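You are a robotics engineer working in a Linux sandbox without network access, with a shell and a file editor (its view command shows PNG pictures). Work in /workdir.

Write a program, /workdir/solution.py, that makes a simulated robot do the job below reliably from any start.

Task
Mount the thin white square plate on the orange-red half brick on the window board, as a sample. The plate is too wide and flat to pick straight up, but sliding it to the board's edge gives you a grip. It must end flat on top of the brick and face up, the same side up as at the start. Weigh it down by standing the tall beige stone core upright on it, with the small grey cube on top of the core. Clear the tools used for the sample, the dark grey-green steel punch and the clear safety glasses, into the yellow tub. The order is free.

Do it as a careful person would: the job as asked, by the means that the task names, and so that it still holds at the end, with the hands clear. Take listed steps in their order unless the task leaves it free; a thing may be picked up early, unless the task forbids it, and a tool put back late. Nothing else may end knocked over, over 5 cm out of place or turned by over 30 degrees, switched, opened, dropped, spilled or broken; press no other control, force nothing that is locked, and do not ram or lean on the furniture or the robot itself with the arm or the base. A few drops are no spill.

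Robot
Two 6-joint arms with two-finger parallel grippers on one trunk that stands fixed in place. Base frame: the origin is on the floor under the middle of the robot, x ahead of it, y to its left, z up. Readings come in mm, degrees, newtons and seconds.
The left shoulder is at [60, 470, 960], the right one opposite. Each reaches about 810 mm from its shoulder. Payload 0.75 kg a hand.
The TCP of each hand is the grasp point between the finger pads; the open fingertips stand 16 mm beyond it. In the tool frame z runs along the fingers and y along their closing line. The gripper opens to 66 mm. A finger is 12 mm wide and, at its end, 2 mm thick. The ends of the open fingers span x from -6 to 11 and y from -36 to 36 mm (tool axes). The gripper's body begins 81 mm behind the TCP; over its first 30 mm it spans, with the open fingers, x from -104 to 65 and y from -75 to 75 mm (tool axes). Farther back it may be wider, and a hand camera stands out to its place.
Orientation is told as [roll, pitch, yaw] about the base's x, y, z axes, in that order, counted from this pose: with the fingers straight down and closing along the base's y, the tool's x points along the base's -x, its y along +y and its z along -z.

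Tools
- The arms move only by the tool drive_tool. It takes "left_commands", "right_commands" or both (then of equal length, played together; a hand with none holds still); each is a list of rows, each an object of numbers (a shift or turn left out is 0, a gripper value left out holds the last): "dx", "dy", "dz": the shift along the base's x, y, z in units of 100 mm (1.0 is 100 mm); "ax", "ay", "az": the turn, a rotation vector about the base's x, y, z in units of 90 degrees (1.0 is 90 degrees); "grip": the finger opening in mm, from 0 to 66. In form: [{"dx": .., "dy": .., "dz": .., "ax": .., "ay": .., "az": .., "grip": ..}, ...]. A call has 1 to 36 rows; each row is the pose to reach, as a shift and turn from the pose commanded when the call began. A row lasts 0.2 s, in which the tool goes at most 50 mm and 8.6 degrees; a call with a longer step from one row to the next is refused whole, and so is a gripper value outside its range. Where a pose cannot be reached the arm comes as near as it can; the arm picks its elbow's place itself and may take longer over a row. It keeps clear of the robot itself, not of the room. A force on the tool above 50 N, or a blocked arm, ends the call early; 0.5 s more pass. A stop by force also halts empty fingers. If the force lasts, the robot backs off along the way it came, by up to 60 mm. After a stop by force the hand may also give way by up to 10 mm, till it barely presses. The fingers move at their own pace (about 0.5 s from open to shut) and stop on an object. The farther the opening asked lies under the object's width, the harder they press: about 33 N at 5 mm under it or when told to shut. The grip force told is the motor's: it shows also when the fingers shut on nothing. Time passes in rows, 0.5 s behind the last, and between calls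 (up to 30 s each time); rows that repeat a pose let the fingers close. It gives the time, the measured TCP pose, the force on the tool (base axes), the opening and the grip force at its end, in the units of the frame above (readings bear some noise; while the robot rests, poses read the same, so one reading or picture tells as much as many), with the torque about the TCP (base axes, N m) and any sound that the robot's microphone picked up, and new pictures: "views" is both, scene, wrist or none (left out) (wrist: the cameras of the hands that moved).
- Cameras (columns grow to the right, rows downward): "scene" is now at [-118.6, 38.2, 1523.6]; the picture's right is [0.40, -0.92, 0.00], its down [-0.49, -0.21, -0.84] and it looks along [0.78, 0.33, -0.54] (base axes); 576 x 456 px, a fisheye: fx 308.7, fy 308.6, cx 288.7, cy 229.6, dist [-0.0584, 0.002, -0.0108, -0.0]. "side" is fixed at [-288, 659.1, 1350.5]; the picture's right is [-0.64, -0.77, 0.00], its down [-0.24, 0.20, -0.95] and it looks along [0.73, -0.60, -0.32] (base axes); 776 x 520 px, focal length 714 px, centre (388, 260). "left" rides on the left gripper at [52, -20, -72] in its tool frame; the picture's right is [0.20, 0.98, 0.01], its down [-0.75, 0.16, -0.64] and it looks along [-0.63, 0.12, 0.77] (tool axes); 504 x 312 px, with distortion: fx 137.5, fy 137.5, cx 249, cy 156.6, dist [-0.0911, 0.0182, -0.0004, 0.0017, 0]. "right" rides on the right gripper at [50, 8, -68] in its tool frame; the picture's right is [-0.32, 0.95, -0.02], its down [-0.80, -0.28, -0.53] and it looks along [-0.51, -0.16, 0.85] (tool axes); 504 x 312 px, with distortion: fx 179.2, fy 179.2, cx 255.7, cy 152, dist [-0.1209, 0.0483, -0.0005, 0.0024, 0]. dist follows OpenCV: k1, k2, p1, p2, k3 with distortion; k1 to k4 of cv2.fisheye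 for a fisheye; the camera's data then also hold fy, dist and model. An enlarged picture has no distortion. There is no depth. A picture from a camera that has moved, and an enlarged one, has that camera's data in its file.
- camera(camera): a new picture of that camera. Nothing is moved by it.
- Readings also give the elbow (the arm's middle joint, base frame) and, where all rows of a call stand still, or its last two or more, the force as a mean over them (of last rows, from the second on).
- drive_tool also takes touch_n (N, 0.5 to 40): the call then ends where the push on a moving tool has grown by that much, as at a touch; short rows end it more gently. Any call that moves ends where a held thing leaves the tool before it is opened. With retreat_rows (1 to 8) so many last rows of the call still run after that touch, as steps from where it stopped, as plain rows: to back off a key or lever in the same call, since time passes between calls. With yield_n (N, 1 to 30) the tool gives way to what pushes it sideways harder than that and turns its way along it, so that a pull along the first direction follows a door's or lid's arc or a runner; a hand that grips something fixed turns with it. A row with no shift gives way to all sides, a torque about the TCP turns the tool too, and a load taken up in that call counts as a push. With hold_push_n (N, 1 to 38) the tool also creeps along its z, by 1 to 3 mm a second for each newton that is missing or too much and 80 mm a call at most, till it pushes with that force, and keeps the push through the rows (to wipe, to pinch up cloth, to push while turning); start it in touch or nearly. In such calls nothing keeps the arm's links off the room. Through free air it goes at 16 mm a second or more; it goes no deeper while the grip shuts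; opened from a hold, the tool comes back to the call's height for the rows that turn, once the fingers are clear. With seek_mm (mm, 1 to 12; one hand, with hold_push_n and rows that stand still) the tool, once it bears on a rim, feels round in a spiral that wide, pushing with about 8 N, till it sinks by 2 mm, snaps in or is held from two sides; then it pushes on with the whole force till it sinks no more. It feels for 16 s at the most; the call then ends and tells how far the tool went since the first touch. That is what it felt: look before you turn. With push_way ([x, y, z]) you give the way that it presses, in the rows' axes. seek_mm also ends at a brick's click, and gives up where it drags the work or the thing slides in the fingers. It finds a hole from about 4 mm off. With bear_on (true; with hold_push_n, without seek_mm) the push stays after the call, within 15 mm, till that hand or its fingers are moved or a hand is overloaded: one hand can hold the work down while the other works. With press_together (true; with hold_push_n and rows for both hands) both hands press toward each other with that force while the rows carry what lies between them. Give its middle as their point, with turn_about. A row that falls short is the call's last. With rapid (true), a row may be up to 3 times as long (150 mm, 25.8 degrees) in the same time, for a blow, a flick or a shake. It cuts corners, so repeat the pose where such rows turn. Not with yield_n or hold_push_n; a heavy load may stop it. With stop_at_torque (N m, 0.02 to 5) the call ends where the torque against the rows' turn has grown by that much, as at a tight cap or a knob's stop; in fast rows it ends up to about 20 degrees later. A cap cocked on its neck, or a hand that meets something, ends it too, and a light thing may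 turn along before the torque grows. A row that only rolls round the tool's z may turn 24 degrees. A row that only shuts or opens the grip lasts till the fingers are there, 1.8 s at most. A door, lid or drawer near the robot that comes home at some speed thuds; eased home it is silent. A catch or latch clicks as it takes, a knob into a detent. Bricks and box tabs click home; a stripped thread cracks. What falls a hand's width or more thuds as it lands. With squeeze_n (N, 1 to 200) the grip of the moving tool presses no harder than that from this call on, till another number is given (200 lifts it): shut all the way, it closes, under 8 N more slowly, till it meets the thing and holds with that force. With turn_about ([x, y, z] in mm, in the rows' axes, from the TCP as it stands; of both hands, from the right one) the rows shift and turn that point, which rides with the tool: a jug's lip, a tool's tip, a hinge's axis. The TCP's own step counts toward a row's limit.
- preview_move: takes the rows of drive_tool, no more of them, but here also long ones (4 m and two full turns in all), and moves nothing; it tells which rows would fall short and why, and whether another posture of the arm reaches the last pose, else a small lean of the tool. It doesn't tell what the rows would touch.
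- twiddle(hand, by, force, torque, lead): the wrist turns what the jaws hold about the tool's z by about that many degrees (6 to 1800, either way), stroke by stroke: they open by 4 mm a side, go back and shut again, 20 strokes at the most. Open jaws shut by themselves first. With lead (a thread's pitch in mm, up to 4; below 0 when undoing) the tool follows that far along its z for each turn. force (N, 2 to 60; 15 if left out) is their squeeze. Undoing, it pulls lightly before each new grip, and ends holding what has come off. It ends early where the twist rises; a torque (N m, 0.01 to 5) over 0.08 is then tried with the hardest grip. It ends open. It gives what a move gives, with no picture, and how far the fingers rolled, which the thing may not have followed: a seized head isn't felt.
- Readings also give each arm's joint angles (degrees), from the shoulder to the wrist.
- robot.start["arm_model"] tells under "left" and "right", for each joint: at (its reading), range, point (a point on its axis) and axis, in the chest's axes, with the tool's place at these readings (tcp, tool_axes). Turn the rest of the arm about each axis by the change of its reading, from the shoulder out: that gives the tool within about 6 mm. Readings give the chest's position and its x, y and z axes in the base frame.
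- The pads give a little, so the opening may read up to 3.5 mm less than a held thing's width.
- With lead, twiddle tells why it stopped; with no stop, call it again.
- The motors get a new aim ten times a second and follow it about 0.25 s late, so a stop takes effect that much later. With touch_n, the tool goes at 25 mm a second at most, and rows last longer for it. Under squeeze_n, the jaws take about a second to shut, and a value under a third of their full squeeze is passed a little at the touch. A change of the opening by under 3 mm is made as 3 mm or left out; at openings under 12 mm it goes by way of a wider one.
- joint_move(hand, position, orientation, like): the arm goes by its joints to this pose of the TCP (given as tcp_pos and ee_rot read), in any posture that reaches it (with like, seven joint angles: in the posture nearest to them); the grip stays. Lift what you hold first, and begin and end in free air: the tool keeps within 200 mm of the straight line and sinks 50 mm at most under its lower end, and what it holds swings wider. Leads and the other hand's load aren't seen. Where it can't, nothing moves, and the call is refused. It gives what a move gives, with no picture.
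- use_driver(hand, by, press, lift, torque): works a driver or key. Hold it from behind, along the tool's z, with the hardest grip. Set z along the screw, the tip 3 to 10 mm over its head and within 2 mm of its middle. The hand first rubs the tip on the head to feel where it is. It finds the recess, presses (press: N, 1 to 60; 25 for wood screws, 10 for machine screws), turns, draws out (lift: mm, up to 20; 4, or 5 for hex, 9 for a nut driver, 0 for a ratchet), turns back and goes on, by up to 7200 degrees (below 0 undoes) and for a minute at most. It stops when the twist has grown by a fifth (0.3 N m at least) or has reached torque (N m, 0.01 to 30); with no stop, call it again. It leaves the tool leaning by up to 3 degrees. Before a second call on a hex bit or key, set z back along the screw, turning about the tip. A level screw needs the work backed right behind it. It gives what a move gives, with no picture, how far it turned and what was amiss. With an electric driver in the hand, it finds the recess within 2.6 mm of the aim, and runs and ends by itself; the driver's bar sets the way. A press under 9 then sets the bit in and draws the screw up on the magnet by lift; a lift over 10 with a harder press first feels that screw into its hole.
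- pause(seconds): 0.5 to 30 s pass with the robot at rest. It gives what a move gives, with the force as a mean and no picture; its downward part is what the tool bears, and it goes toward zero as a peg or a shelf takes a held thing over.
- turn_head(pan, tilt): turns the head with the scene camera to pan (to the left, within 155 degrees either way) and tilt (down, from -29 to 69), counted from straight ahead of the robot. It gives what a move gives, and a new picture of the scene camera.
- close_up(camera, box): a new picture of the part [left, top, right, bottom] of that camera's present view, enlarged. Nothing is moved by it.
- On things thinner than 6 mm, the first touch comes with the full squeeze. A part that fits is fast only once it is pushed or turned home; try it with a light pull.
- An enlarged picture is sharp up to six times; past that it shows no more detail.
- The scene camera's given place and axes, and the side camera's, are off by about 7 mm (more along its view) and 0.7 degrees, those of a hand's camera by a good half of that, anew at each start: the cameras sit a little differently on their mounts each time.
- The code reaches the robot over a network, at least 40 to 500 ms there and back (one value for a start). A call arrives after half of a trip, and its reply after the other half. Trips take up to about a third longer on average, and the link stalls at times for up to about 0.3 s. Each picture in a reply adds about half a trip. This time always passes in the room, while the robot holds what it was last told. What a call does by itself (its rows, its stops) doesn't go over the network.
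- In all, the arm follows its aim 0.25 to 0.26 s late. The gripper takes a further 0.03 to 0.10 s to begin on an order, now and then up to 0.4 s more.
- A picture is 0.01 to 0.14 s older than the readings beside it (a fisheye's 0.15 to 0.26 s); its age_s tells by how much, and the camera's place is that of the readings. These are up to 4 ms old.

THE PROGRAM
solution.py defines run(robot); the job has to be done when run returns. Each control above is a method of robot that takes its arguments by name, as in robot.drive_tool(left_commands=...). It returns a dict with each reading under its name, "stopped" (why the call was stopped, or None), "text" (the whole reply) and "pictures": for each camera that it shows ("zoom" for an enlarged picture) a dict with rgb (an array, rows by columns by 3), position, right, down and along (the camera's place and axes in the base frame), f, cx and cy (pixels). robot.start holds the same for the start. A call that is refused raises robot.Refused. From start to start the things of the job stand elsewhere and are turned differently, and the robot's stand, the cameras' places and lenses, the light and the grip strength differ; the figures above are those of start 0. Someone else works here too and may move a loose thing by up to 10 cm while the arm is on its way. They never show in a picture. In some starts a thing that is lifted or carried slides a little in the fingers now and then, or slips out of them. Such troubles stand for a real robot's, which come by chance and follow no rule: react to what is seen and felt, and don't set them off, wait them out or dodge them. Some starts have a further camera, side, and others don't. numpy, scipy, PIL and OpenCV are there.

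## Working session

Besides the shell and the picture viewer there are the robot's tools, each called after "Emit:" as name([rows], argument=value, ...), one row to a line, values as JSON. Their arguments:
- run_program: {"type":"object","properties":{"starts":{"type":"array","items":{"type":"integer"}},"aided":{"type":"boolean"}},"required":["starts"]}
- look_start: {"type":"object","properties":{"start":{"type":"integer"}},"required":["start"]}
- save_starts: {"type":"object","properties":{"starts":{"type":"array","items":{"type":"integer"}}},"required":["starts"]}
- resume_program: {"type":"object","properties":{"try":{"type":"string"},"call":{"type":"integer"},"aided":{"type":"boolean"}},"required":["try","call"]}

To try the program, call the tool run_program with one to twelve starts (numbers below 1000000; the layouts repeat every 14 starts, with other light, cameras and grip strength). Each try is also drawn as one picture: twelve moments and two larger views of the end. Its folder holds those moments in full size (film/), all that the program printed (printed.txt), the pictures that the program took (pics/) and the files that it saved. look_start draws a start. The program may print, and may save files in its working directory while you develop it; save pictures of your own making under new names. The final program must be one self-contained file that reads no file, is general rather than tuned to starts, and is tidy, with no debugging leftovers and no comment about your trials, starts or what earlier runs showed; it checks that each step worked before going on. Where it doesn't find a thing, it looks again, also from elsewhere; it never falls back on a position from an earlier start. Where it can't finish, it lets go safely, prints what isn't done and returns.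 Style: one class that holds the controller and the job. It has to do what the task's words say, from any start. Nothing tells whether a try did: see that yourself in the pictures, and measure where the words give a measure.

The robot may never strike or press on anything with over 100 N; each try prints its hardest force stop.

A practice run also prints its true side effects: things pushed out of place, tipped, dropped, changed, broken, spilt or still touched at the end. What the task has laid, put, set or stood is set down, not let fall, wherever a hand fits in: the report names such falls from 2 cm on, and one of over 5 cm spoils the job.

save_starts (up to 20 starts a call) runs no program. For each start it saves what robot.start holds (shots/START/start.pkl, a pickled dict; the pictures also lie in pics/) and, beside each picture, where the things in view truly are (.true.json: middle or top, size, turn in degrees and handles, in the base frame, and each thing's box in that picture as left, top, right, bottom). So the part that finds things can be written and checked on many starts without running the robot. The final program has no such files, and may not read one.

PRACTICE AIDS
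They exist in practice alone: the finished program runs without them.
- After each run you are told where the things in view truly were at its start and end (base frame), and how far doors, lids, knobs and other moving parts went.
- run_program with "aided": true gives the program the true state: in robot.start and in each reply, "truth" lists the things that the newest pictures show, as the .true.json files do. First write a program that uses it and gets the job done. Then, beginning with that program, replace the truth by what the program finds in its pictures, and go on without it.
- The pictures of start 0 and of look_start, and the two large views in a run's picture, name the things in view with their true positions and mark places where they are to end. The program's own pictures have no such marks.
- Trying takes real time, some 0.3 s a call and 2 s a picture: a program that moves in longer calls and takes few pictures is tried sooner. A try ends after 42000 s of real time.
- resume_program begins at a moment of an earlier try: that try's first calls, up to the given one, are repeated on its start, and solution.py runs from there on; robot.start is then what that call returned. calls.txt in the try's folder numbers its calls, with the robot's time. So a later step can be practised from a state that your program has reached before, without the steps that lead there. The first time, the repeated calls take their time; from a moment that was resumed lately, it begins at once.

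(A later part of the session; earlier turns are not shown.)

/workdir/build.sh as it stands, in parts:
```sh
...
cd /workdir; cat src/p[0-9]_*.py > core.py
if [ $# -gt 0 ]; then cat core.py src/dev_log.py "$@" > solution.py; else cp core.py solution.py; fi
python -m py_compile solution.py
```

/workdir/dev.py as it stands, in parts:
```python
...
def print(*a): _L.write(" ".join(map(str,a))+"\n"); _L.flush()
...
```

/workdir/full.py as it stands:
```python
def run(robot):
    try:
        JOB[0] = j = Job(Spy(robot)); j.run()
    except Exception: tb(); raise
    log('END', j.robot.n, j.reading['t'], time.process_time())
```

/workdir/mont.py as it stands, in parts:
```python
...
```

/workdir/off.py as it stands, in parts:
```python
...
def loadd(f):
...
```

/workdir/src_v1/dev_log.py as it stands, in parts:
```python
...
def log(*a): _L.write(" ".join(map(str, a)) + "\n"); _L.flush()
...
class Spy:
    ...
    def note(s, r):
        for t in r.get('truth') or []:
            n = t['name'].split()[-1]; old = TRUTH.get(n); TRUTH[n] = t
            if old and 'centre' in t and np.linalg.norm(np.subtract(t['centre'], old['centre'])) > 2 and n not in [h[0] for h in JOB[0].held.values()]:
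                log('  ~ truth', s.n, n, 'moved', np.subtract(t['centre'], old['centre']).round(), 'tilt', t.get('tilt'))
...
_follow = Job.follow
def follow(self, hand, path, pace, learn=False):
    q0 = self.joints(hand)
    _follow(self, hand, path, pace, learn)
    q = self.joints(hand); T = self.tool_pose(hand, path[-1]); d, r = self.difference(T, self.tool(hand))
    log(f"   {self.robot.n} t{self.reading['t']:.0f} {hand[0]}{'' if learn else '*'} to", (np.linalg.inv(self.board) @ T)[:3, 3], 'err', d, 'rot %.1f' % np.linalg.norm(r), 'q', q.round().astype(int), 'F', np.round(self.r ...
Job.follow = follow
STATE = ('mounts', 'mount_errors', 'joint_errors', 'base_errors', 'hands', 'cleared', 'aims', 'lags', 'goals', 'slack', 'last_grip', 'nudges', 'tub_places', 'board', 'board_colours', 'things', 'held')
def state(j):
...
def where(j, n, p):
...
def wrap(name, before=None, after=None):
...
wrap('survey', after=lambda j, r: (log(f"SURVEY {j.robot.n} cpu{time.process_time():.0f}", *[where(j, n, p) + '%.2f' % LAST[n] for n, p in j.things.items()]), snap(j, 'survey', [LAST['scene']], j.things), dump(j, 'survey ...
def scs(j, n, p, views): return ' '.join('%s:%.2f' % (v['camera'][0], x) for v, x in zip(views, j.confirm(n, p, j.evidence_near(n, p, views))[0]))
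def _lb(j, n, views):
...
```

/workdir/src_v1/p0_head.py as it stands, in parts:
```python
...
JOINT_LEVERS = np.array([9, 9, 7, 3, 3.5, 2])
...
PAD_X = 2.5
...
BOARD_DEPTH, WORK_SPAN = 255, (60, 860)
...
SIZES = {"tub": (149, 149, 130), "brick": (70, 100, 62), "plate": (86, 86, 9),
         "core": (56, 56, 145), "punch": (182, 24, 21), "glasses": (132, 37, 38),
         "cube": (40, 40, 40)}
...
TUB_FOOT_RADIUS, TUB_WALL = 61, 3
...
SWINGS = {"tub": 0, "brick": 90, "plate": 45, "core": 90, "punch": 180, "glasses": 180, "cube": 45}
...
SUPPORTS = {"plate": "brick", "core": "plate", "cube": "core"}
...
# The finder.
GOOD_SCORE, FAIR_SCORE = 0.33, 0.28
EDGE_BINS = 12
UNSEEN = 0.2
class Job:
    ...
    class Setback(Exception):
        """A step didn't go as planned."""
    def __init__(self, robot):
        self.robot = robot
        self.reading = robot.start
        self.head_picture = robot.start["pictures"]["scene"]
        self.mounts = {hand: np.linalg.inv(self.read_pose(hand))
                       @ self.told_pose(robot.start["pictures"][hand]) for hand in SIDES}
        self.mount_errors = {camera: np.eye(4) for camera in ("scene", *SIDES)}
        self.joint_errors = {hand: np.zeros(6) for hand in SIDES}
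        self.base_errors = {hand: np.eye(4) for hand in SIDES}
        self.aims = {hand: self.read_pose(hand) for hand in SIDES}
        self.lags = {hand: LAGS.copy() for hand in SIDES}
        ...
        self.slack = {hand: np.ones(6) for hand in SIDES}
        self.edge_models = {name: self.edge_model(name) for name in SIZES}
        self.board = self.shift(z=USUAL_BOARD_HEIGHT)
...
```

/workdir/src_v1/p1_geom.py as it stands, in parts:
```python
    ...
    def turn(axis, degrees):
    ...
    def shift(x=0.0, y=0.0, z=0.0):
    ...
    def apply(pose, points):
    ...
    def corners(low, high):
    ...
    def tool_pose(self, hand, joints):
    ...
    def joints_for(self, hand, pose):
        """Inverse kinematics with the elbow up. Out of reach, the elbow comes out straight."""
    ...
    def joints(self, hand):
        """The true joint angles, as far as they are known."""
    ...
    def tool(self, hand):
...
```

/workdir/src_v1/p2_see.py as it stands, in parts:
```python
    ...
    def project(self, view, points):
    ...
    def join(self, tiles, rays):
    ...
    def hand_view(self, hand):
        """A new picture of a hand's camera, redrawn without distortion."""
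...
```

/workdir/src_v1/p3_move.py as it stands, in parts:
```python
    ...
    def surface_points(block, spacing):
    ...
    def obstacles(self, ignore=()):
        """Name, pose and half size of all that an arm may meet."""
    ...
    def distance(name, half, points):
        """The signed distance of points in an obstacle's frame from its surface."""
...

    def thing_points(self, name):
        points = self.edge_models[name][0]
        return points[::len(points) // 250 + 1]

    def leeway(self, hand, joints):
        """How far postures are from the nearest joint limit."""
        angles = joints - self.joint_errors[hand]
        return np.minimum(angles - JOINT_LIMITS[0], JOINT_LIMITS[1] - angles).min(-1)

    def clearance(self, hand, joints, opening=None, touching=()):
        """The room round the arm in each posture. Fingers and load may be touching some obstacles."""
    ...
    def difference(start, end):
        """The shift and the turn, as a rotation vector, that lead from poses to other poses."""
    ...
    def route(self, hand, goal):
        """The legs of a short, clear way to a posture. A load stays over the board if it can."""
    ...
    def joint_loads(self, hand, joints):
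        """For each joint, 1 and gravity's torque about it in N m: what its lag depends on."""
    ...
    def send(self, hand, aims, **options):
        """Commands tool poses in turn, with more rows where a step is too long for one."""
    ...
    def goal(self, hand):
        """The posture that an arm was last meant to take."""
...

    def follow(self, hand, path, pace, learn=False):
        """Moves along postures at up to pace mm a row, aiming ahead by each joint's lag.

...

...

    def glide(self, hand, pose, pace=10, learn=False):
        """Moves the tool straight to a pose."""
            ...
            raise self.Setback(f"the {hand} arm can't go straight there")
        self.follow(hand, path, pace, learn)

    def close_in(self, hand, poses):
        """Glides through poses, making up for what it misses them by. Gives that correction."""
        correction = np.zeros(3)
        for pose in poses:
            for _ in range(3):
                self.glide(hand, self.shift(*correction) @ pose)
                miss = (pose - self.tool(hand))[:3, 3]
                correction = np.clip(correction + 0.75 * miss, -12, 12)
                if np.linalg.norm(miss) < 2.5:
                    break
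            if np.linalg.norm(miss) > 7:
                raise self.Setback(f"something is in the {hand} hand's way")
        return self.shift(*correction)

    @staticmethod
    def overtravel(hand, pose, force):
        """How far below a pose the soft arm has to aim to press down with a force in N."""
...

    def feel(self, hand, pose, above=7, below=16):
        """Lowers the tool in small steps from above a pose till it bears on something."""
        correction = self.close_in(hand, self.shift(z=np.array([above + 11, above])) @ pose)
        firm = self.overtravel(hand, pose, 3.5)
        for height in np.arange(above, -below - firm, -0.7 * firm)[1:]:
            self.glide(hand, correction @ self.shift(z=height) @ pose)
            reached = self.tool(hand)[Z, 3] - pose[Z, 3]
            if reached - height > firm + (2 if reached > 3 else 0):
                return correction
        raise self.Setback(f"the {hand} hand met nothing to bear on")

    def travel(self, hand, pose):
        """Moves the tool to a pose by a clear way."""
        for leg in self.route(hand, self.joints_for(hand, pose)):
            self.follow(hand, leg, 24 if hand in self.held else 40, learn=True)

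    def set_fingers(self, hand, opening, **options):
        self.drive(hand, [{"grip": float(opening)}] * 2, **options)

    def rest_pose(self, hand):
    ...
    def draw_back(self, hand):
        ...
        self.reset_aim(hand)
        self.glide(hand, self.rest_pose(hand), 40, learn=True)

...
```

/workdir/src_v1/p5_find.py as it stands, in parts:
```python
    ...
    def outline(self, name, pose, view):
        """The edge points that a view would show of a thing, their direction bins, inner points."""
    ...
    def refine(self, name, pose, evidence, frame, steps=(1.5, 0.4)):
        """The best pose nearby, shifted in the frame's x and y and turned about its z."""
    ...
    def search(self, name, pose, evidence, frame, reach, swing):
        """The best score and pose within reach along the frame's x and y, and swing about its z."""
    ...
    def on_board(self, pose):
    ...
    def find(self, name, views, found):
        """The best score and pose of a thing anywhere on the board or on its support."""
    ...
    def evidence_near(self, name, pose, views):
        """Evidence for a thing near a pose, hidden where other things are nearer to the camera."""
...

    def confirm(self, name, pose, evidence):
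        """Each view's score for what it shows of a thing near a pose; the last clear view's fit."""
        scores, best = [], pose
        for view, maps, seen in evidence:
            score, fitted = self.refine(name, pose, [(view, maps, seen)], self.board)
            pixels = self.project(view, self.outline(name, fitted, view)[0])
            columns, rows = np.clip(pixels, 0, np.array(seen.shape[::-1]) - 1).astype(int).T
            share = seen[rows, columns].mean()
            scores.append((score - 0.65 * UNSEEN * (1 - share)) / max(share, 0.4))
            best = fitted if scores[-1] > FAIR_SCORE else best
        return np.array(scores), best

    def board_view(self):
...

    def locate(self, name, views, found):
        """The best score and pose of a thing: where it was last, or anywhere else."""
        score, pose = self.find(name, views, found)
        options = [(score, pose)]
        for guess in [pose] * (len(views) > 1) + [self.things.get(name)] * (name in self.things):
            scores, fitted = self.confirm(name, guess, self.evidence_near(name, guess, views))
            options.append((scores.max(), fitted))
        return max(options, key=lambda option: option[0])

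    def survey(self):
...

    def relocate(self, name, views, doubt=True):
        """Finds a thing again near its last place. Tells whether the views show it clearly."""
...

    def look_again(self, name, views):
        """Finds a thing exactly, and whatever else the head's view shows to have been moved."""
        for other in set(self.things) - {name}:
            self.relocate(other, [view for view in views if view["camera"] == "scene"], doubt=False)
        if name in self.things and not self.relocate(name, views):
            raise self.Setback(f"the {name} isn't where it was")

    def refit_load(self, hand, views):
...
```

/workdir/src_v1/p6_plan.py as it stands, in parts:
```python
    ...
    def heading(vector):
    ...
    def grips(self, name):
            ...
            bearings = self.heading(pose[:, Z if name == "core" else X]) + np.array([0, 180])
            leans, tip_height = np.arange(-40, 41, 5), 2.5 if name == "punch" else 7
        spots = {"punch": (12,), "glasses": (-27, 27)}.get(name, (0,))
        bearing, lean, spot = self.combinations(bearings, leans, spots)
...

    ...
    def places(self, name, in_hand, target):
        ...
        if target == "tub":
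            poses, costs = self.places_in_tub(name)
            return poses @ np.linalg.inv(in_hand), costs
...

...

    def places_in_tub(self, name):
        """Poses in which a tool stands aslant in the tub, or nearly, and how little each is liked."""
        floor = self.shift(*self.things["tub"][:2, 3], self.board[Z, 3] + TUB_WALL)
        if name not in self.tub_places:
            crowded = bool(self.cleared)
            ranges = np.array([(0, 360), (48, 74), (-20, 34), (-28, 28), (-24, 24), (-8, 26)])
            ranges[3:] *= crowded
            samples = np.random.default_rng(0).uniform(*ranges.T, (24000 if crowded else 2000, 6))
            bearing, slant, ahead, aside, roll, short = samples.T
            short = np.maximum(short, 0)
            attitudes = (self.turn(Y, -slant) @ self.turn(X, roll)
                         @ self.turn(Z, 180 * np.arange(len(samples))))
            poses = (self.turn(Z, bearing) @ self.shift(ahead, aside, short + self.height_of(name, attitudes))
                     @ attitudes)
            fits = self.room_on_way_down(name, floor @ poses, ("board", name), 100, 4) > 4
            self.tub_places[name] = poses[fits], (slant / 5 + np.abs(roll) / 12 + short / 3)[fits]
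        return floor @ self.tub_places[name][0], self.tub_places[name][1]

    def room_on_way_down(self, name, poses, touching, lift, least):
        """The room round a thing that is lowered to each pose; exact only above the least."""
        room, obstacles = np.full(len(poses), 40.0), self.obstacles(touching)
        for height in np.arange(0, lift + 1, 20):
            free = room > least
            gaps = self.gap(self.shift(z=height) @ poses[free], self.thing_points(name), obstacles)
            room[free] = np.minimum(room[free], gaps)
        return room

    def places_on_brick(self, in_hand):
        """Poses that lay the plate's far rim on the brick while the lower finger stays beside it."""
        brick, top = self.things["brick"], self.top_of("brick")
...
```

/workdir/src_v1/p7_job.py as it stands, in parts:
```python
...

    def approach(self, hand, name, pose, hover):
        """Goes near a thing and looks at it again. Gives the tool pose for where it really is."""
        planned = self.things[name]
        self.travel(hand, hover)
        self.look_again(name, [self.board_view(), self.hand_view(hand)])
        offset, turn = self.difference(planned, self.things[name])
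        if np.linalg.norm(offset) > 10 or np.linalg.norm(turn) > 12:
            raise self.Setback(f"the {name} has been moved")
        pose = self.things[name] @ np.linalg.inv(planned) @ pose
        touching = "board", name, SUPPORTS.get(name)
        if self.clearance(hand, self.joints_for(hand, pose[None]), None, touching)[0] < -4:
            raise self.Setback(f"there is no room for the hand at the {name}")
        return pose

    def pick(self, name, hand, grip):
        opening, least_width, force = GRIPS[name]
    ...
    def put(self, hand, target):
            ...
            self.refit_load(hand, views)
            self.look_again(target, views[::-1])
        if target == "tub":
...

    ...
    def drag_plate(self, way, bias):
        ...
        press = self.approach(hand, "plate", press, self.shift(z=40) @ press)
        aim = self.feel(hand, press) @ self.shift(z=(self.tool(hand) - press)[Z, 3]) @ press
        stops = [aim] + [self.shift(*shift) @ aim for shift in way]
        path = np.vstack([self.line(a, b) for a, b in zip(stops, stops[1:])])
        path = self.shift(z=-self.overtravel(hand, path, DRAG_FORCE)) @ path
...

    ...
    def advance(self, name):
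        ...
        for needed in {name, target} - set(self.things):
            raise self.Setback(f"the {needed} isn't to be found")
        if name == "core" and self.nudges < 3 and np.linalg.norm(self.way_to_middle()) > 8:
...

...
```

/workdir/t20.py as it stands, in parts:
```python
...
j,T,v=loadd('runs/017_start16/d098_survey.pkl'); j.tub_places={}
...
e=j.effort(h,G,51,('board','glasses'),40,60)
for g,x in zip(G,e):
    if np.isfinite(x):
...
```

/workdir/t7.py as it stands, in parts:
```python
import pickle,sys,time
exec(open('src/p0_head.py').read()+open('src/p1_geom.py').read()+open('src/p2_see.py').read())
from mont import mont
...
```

```bash
cd /workdir && cat > ed.py <<'E'
def sub(f,a,b,n=1):
    p='/workdir/src/'+f; s=open(p).read(); assert s.count(a)>=1,(f,a); assert n==0 or s.count(a)==n,(f,a,s.count(a)); open(p,'w').write(s.replace(a,b))
def method(f,name,text):
    import re
    p='/workdir/src/'+f; s=open(p).read()
    m=re.search(r'(    @staticmethod\n)?    def '+name+r'\(.*?(?=\n\n    (def|@|#)|\n\n\ndef|\n?\Z)',s,re.S); assert m,name
    open(p,'w').write(s[:m.start()]+text.strip('\n')+s[m.end():] if text else s[:m.start()].rstrip('\n')+s[m.end():])
E
python - <<'E'
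from ed import *
sub('p0_head.py','''        self.edge_models =''','''        self.trim = np.zeros(3)
        self.edge_models =''')
method('p3_move.py','follow','''
    def follow(self, hand, path, pace):
        """Moves along postures at up to pace mm a row, aiming ahead by each joint's lag.

        A joint's slack goes from 0, while its angle falls, to 1, while it rises.
        """
        offsets, turns = self.difference(*self.tool_pose(hand, np.array([path[:-1], path[1:]])))
        steps = np.max([np.linalg.norm(offsets, axis=1), 5.5 * np.linalg.norm(turns, axis=1),
                        4 * np.abs(np.diff(path, axis=0)).max(1)], 0)
        marks = np.r_[0, np.cumsum(steps + 1e-6)]
        times = np.linspace(0, 1, int(1.5 * marks[-1] / pace) + 3)[1:]
        eased = marks[-1] * times ** 2 * (3 - 2 * times)
        targets = np.transpose([np.interp(eased, marks, angles) for angles in path.T])
        slack, aims = self.slack[hand], []
        for target, load in zip(targets - self.joint_errors[hand], self.joint_loads(hand, targets)):
            slack[:] = np.clip(slack + (target - self.goals[hand]) * JOINT_LEVERS / 1.2, 0, 1)
            falling, rising = (self.lags[hand] * load).sum(-1)
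            aims.append(target - falling - slack * (rising - falling))
            self.goals[hand] = target
        poses = self.shift(*self.trim) @ self.tool_pose(hand, np.array(aims))
        self.send(hand, np.linalg.inv(self.base_errors[hand]) @ poses)

    def learn_lags(self, hand):
        """Corrects the lags by what the arm, in free air, misses its goal by."""
        loads, slack = self.joint_loads(hand, self.goal(hand)), self.slack[hand]
        miss = np.clip(self.joints(hand) - self.goal(hand), -1.5, 1.5) * [slack == 0, slack == 1]
        self.lags[hand] += 0.5 * loads * (miss / (loads ** 2).sum(1))[..., None]
''')
sub('p3_move.py','def glide(self, hand, pose, pace=10, learn=False):','def glide(self, hand, pose, pace=10):')
sub('p3_move.py','self.follow(hand, path, pace, learn)','self.follow(hand, path, pace)')
method('p3_move.py','close_in','''
    def close_in(self, hand, poses):
        """Glides through poses, trimming its aim by what it misses them by."""
        for pose in poses:
            for _ in range(3):
                self.glide(hand, pose)
                miss = (pose - self.tool(hand))[:3, 3]
                self.trim = np.clip(self.trim + 0.75 * miss, -12, 12)
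                left = np.linalg.norm([miss[X], miss[Y], min(miss[Z], 0)])
                if left < 2.5:
                    break
            if left > 7:
                raise self.Setback(f"something is in the {hand} hand's way")
''')
method('p3_move.py','feel','''
    def feel(self, hand, pose, above=7, below=16):
        """Lowers the tool in small steps from above a pose till it bears on something."""
        self.close_in(hand, self.shift(z=np.array([above + 11, above])) @ pose)
        firm = self.overtravel(hand, pose, 3.5)
        for height in np.arange(above, -below - firm, -max(0.7 * firm, 2.5))[1:]:
            self.glide(hand, self.shift(z=height) @ pose)
            reached = self.tool(hand)[Z, 3] - pose[Z, 3]
            if reached - height > firm + (2 if reached > 3 else 0):
                return
        raise self.Setback(f"the {hand} hand met nothing to bear on")
''')
method('p3_move.py','travel','''
    def travel(self, hand, pose):
        """Moves the tool to a pose by a clear way."""
        self.trim = np.zeros(3)
        for leg in self.route(hand, self.joints_for(hand, pose)):
            self.follow(hand, leg, 24 if hand in self.held else 40)
            self.learn_lags(hand)
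''')
sub('p3_move.py',', 40, learn=True)',', 40)')
sub('p7_job.py',', learn=True)',')',0)
sub('p7_job.py','''        aim = self.feel(hand, press) @ self.shift(z=(self.tool(hand) - press)[Z, 3]) @ press
''','''        self.feel(hand, press)
        aim = self.shift(z=(self.tool(hand) - press)[Z, 3]) @ press
''')
# ---- finding
method('p5_find.py','confirm','''
    def confirm(self, name, pose, evidence):
        """The score for as much as the views show of a thing near a pose, and its best fit."""
        score, pose = self.refine(name, pose, evidence, self.board)
        shown = 0
        for view, _, seen in evidence:
            pixels = self.project(view, self.outline(name, pose, view)[0])
            columns, rows = np.clip(pixels, 0, np.array(seen.shape[::-1]) - 1).astype(int).T
            shown += seen[rows, columns].mean()
        neutral = 0.65 * UNSEEN
        return neutral + (score - neutral) * len(evidence) / max(shown, 0.4), pose
''')
method('p5_find.py','locate','''
    def locate(self, name, views, found):
        """The best score and pose of a thing: where it was last, or anywhere else."""
        score, pose = self.find(name, views, found)
        options = [(score, pose)]
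        for guess in [pose] * (len(views) > 1) + [self.things.get(name)] * (name in self.things):
            options.append(self.confirm(name, guess, self.evidence_near(name, guess, views)))
        return max(options, key=lambda option: option[0])
''')
method('p5_find.py','relocate','''
    def has_moved(self, name, views, doubt=True):
        """Tells whether the views show a thing better at another place nearby, and notes that."""
        pose = self.things[name]
        evidence = self.evidence_near(name, pose, views)
        score, _ = self.confirm(name, pose, evidence)
        if score > GOOD_SCORE and not doubt:
            return False
        across = self.shift(*self.board[:3, X] * (BOARD_DEPTH / 2 - self.on_board(pose)[X])) @ pose
        _, rival = self.search(name, across, evidence, self.board, (BOARD_DEPTH / 2, 110), SWINGS[name])
        rival_score, rival = self.confirm(name, rival, evidence)
        if np.linalg.norm((rival - pose)[:3, 3]) > 12 and rival_score > max(GOOD_SCORE, 1.15 * score):
            self.things[name] = rival
            return True
        if doubt and score < POOR_SCORE:
            raise self.Setback(f"lost sight of the {name}")
        return False
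''')
method('p5_find.py','look_again','''
    def look_again(self, name, views):
        """Tells whether someone has moved a thing, or any other that the head's view shows."""
        moved = [self.has_moved(other, views if other == name else views[:1], other == name)
                 for other in self.things]
        return any(moved)
''')
sub('p0_head.py','GOOD_SCORE, FAIR_SCORE = 0.33, 0.28','GOOD_SCORE, FAIR_SCORE, POOR_SCORE = 0.33, 0.28, 0.2')
method('p7_job.py','approach','''
    def approach(self, hand, name, pose, hover):
        """Goes near a thing and looks at it again. Gives the tool pose for where it really is."""
        planned = self.things[name]
        self.travel(hand, hover)
        views = [self.board_view(), self.hand_view(hand)]
        if self.look_again(name, views):
            raise self.Setback("something has been moved")
        _, self.things[name] = self.confirm(name, planned, self.evidence_near(name, planned, views))
        pose = self.things[name] @ np.linalg.inv(planned) @ pose
        touching = "board", name, SUPPORTS.get(name)
        if self.clearance(hand, self.joints_for(hand, pose[None]), None, touching)[0] < -4:
            raise self.Setback(f"there is no room for the hand at the {name}")
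        return pose
''')
sub('p7_job.py','self.look_again(target, views[::-1])','self.look_again(target, views)')
sub('p7_job.py','''f"the {needed} isn't to be found"''','''f"no sign of the {needed}"''')
# ---- tub
method('p6_plan.py','places_in_tub','''
    def places_in_tub(self, name):
        """Poses in which a tool, lowered aslant, meets the tub's floor or content, with their costs."""
        floor = self.shift(*self.things["tub"][:2, 3], self.board[Z, 3] + TUB_WALL)
        if name not in self.tub_places:
            x, y, z = np.mgrid[-80:81:2, -80:81:2, 0:160:2]
            taken = np.hypot(x, y) > TUB_FOOT_RADIUS + 8
            for other, pose, half in self.obstacles():
                if other in ("tub", *self.cleared):
                    local = self.apply(np.linalg.inv(pose) @ floor, np.stack([x, y, z], -1))
                    taken |= self.distance(other, half, local) < 5
            relief = (taken * z).max(-1)
            ranges = np.array([(0, 360), (48, 85), (-30, 40), (-40, 40), (-40, 40)])
            ranges[3:] *= bool(self.cleared)
            count = 60000 if self.cleared else 3000
            bearing, slant, ahead, aside, roll = np.random.default_rng(0).uniform(*ranges.T, (count, 5)).T
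            poses = (self.turn(Z, bearing) @ self.shift(ahead, aside) @ self.turn(Y, -slant)
                     @ self.turn(X, roll) @ self.turn(Z, 180 * np.arange(count)))
            heights = np.zeros(count)
            for point in self.thing_points(name):
                at = poses[:, :3] @ np.r_[point, 1]
                rows, columns = np.clip(at[:, :2].T / 2 + 40.5, 0, 80).astype(int)
                heights = np.maximum(heights, relief[rows, columns] - at[:, Z])
            poses[:, Z, 3] = heights
            costs = ((heights - 60) / 12) ** 2 + np.abs(roll) / 15
            low = np.flatnonzero(heights < 105)[:600]
            self.tub_places[name] = poses[low], costs[low]
        return floor @ self.tub_places[name][0], self.tub_places[name][1]
''')
s=open('src/dev_log.py').read()
s=s.replace("def follow(self, hand, path, pace, learn=False):","def follow(self, hand, path, pace):").replace("_follow(self, hand, path, pace, learn)","_follow(self, hand, path, pace)").replace("{'' if learn else '*'}","{'' if pace > 20 else '*'}")
s=s.replace("'lags', 'goals',","'lags', 'trim', 'goals',")
s=s.replace("""' '.join('%s:%.2f' % (v['camera'][0], x) for v, x in zip(views, j.confirm(n, p, j.evidence_near(n, p, views))[0]))""","""' '.join('%s:%.2f' % (e[0]['camera'][0], j.confirm(n, p, [e])[0]) for e in j.evidence_near(n, p, views))""")
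s=s.replace("if old and 'centre' in t and","if old and n != 'casement' and 'centre' in t and")
s+="wrap('has_moved', after=lambda j, r, n, *a: r and log('  HAS MOVED', where(j, n, j.things[n])))\n"
open('src/dev_log.py','w').write(s)
E
./build.sh && sed -i 's/^for g,x in zip(G,e):/for g,x in list(zip(G,e))[::3]:/' t20.py && python t20.py
```

```text
[[ 0.4  0.7 -0.5  0. ]
 [-0.5  0.7  0.6  0. ]
 [ 0.8  0.   0.7  8.1]
 [ 0.   0.   0.   1. ]] -4.9437039654940635
600 1.0683269500732422
[ 29   5  16  77 126  70  14  10  33  71  88  61] [48.8 66.9 74.9 85. ] [ 69.3  87.4  98.9 107.9]
b68 l40 [-12.6   0.   -8. ] 8.1 340 0 0 -2 0
b68 l35 [29.8  0.  24.1] 5.4 322 19 19 9 12
b68 l25 [-17.8   0.   -4.3] 4.6 323 0 0 -1 0
b68 l20 [31.4  0.  15.7] 4.1 317 4 4 5 3
b68 l10 [-22.2   0.    0.4] 3.4 303 0 0 -1 0
b68 l5 [30.4  0.   6.9] 3.2 301 0 0 -2 0
b-112 l5 [-25.4   0.    6.9] 3.2 298 4 4 5 3
b-112 l10 [27.2  0.   0.4] 3.4 299 0 0 -2 0
b-112 l20 [-26.4   0.   15.7] 10.0 282 29 24 12 19
b-112 l25 [22.8  0.  -4.3] 5.6 294 0 0 -2 0
b-112 l15 [-20.8   0.   -1.2] 7.2 305 0 0 -1 0
b68 l0 [-24.5   0.    4.1] 3.1 287 1 0 -1 0
b68 l10 [27.2  0.   0.4] 5.1 292 0 0 -1 0
b68 l15 [-26.3   0.   12.7] 3.7 268 7 3 4 2
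b68 l25 [22.8  0.  -4.3] 5.7 290 0 0 -1 0
b68 l30 [-25.6   0.   21.4] 5.1 259 14 12 7 9
```

```bash
cd /workdir && python - <<'E'
from off import *
for f in sorted(glob.glob('runs/01[27]*/d*_held.pkl')):
    j,T,v=loadd(f)
    for h,(n,ih) in j.held.items():
        if n=='glasses':
            p=j.tool(h)@ih
            print(f,(np.linalg.inv(ih)@[PAD_X,0,8,1])[:3],'%.0f %.0f'%(j.heading(p[:,0]),j.heading(T[n][:,0])))
E
grep -A30 'FEEL b65' runs/017_start14/log.txt | cut -c1-140; python - <<'E'
import pickle
d=pickle.load(open('/workdir/runs/017_start14/d148_survey.pkl','rb'))
print(d[1]['glasses'],d[1]['punch'],d[1]['tub'])
E
```

```text
runs/017_start14/d115_held.pkl [-29.3  -0.1  -2.6] -97 -98
runs/017_start16/d119_held.pkl [30.1 -0.1 -4.5] -135 -135
runs/017_start16/d341_held.pkl [29.9 -0.1 -4. ] -175 -175
runs/017_start16/d372_held.pkl [29.2  0.1 -1.7] -175 -173
runs/017_start16/d406_held.pkl [30.3 -0.  -3.6] -175 -174
runs/017_start16/d438_held.pkl [30.1  0.  -3.5] -175 -175
runs/017_start16/d471_held.pkl [30.5 -0.1 -2.7] -175 -174
 FEEL b65 l32 [152.2 703.3 127.7]
   117 t278 l* to [152.2 703.3 178.7] err [-0.3  0.3  0. ] rot 0.4 q [ 22   1  99 -32  81 -77] F [2 0 7] w 36.3
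  ~ truth 118 punch moved [1. 2. 0.] tilt 48
   118 t279 l* to [152.4 703.  167.7] err [-0.3  0.1  0.1] rot 0.5 q [ 22   1 100 -32  79 -76] F [ 1 -1  7] w 36.3
   119 t280 l* to [152.4 703.1 165.7] err [-0.8  0.  -0.3] rot 0.6 q [ 22   1 101 -32  79 -76] F [ 1 -1  7] w 36.3
   120 t281 l* to [152.4 703.1 163.8] err [-0.7 -0.2 -0. ] rot 0.6 q [ 22   1 101 -32  78 -75] F [ 1 -1  8] w 36.3
   121 t282 l* to [152.4 703.1 161.9] err [-0.  -0.3  0.3] rot 0.5 q [ 22   1 101 -33  78 -75] F [ 1 -1  8] w 36.3
   122 t283 l* to [152.4 703.1 160. ] err [-0.2  0.1  0.4] rot 0.4 q [ 22   2 102 -33  78 -75] F [ 2 -2  7] w 36.3
   123 t284 l* to [152.4 703.1 158.1] err [-0.2  0.3  0.7] rot 0.4 q [ 22   2 102 -33  78 -75] F [ 2 -1  8] w 36.3
   124 t284 l* to [152.4 703.1 156.2] err [-0.   0.2  0.4] rot 0.4 q [ 22   2 102 -33  77 -74] F [ 2 -1  8] w 36.3
   125 t286 l* to [152.4 703.1 154.3] err [0.3 0.2 0.3] rot 0.3 q [ 22   2 102 -33  77 -74] F [ 1 -1  8] w 36.3
   126 t286 l* to [152.4 703.1 152.4] err [-0.4  0.7  0.3] rot 0.4 q [ 22   2 103 -33  77 -74] F [ 2 -2  6] w 36.3
   127 t287 l* to [152.4 703.1 150.5] err [-0.   0.7  0.8] rot 0.4 q [ 22   2 103 -33  76 -74] F [ 2 -1  7] w 36.3
   128 t288 l* to [152.4 703.1 148.6] err [0.4 0.6 0.8] rot 0.4 q [ 22   2 103 -33  76 -74] F [ 2 -1  8] w 36.3
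   129 t289 l* to [152.4 703.1 146.7] err [-0.  1.  1.] rot 0.4 q [ 22   2 104 -33  76 -73] F [ 3 -1  7] w 36.3
   130 t290 l* to [152.4 703.1 144.8] err [-0.   1.   1.8] rot 0.5 q [ 22   2 104 -33  76 -73] F [-2  0  7] w 36.3
   131 t291 l* to [152.4 703.1 142.9] err [0.4 0.9 1.4] rot 0.4 q [ 22   2 104 -33  75 -73] F [ 2 -2  8] w 36.3
   132 t292 l* to [152.4 703.1 141. ] err [-0.   1.1  2.2] rot 0.4 q [ 22   2 104 -33  75 -73] F [ 3 -1  8] w 36.3
   133 t293 l* to [152.4 703.1 139.1] err [0.1 1.4 2.5] rot 0.5 q [ 22   2 104 -33  75 -72] F [ 3 -1  9] w 36.3
   134 t294 l* to [152.4 703.1 137.2] err [0.8 1.1 1.3] rot 0.5 q [ 22   3 105 -34  74 -72] F [ 2 -2  8] w 36.3
   135 t295 l* to [152.4 703.1 135.3] err [0.5 1.  1.9] rot 0.5 q [ 22   3 105 -34  74 -72] F [ 1 -1  9] w 36.3
   136 t296 l* to [152.4 703.1 133.4] err [1.1 1.3 2.6] rot 0.6 q [ 22   3 105 -34  74 -72] F [1 0 9] w 36.3
   137 t297 l* to [152.4 703.1 131.5] err [1.  1.1 2.5] rot 0.6 q [ 22   3 105 -34  74 -71] F [2 0 9] w 36.3
   138 t298 l* to [152.4 703.1 129.6] err [1.3 1.3 3.1] rot 0.6 q [ 22   3 106 -34  73 -71] F [ 2 -2  9] w 36.3
   139 t299 l* to [152.4 703.1 127.7] err [0.9 1.8 2.6] rot 0.7 q [ 22   3 106 -34  73 -71] F [0 0 8] w 36.3
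   140 t300 l* to [152.4 703.1 125.8] err [1.1 1.6 3.5] rot 0.6 q [ 22   3 106 -34  73 -71] F [ 2 -1 10] w 36.3
  felt at [1.4 1.4 1.6]
  ~ truth 141 punch moved [-2. -4. -1.] tilt 49
   141 fingers 51 -> 51.3 force 0.1
   142 t306 l to [152.4 703.1 270.8] err [ 1.1  2.  -0.6] rot 0.3 q [ 22   0  82 -32  95 -86] F [-14   7 -10] w 51.3
   144 t314 l to [-116.6  774.8  288.9] err [0.4 2.1 0.5] rot 0.1 q [ -2 -44 108   0 117  68] F [ 6 -2  8] w 51.3
{'name': 'safety glasses', 'centre': [432.0, 394.0, 931.0], 'size': [132.0, 37.0, 38.0], 'yaw': 179.0, 'tilt': 90, 'foot_top_z': [865.0, 997.0]} {'name': 'masonry punch', 'centre': [458.0, 430.0, 935.0], 'size': [182.0, 24.0, 21.0], 'yaw': -38.0, 'tilt': 49, 'foot_top_z': [859.0, 1011.0]} {'name': 'rinsing tub', 'centre': [445.0, 423.0, 926.0], 'size': [150.0, 146.0, 130.0], 'yaw': 28.0, 'tilt': 0, 'foot_top_z': [861.0, 991.0]}
```

```bash
cd /workdir && python - <<'E'
from ed import *
method('p3_move.py','thing_points','''
    def thing_points(self, name):
        if name == "glasses":
            half = np.array(SIZES[name]) / 2
            return self.surface_points(self.corners(-half, half), 12)
        points = self.edge_models[name][0]
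        return points[::len(points) // 250 + 1]
''')
sub('p6_plan.py','"glasses": (-27, 27)','"glasses": (-45, 45)')
sub('p6_plan.py','np.arange(-40, 41, 5), 2.5','np.arange(-45, 46, 5), 2.5')
E
./build.sh; python t20.py
```

```text
[[ 0.4  0.7 -0.5  0. ]
 [-0.5  0.7  0.6  0. ]
 [ 0.8  0.   0.7  8.1]
 [ 0.   0.   0.   1. ]] -4.9437039654940635
0 0.960482120513916Traceback (most recent call last):
  File "/workdir/t20.py", line 6, in <module>
    print(np.histogram(j.heading(up),np.arange(-180,181,30))[0], np.percentile(np.degrees(np.arcsin(up[:,2])),[0,25,50,100]), np.percentile(j.on_board(P)[:,2],[0,25,50,100]))
                                                                 ~~~~~~~~~~~~~^^^^^^^^^^^^^^^^^^^^^^^^^^^^^^^^^^^^^^^^^^^^^^
    return _quantile_unchecked(
        a, q, axis, out, overwrite_input, method, keepdims, weights)
    return _ureduce(a,
                    func=_quantile_ureduce_func,
    ...<5 lines>...
                    overwrite_input=overwrite_input,
                    method=method)
    r = func(a, **kwargs)
    result = _quantile(arr,
                       quantiles=q,
    ...<2 lines>...
                       out=out,
                       weights=wgt)
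    slices_having_nans = np.isnan(arr[-1, ...])
                                  ~~~^^^^^^^^^
IndexError: index -1 is out of bounds for axis 0 with size 0
```

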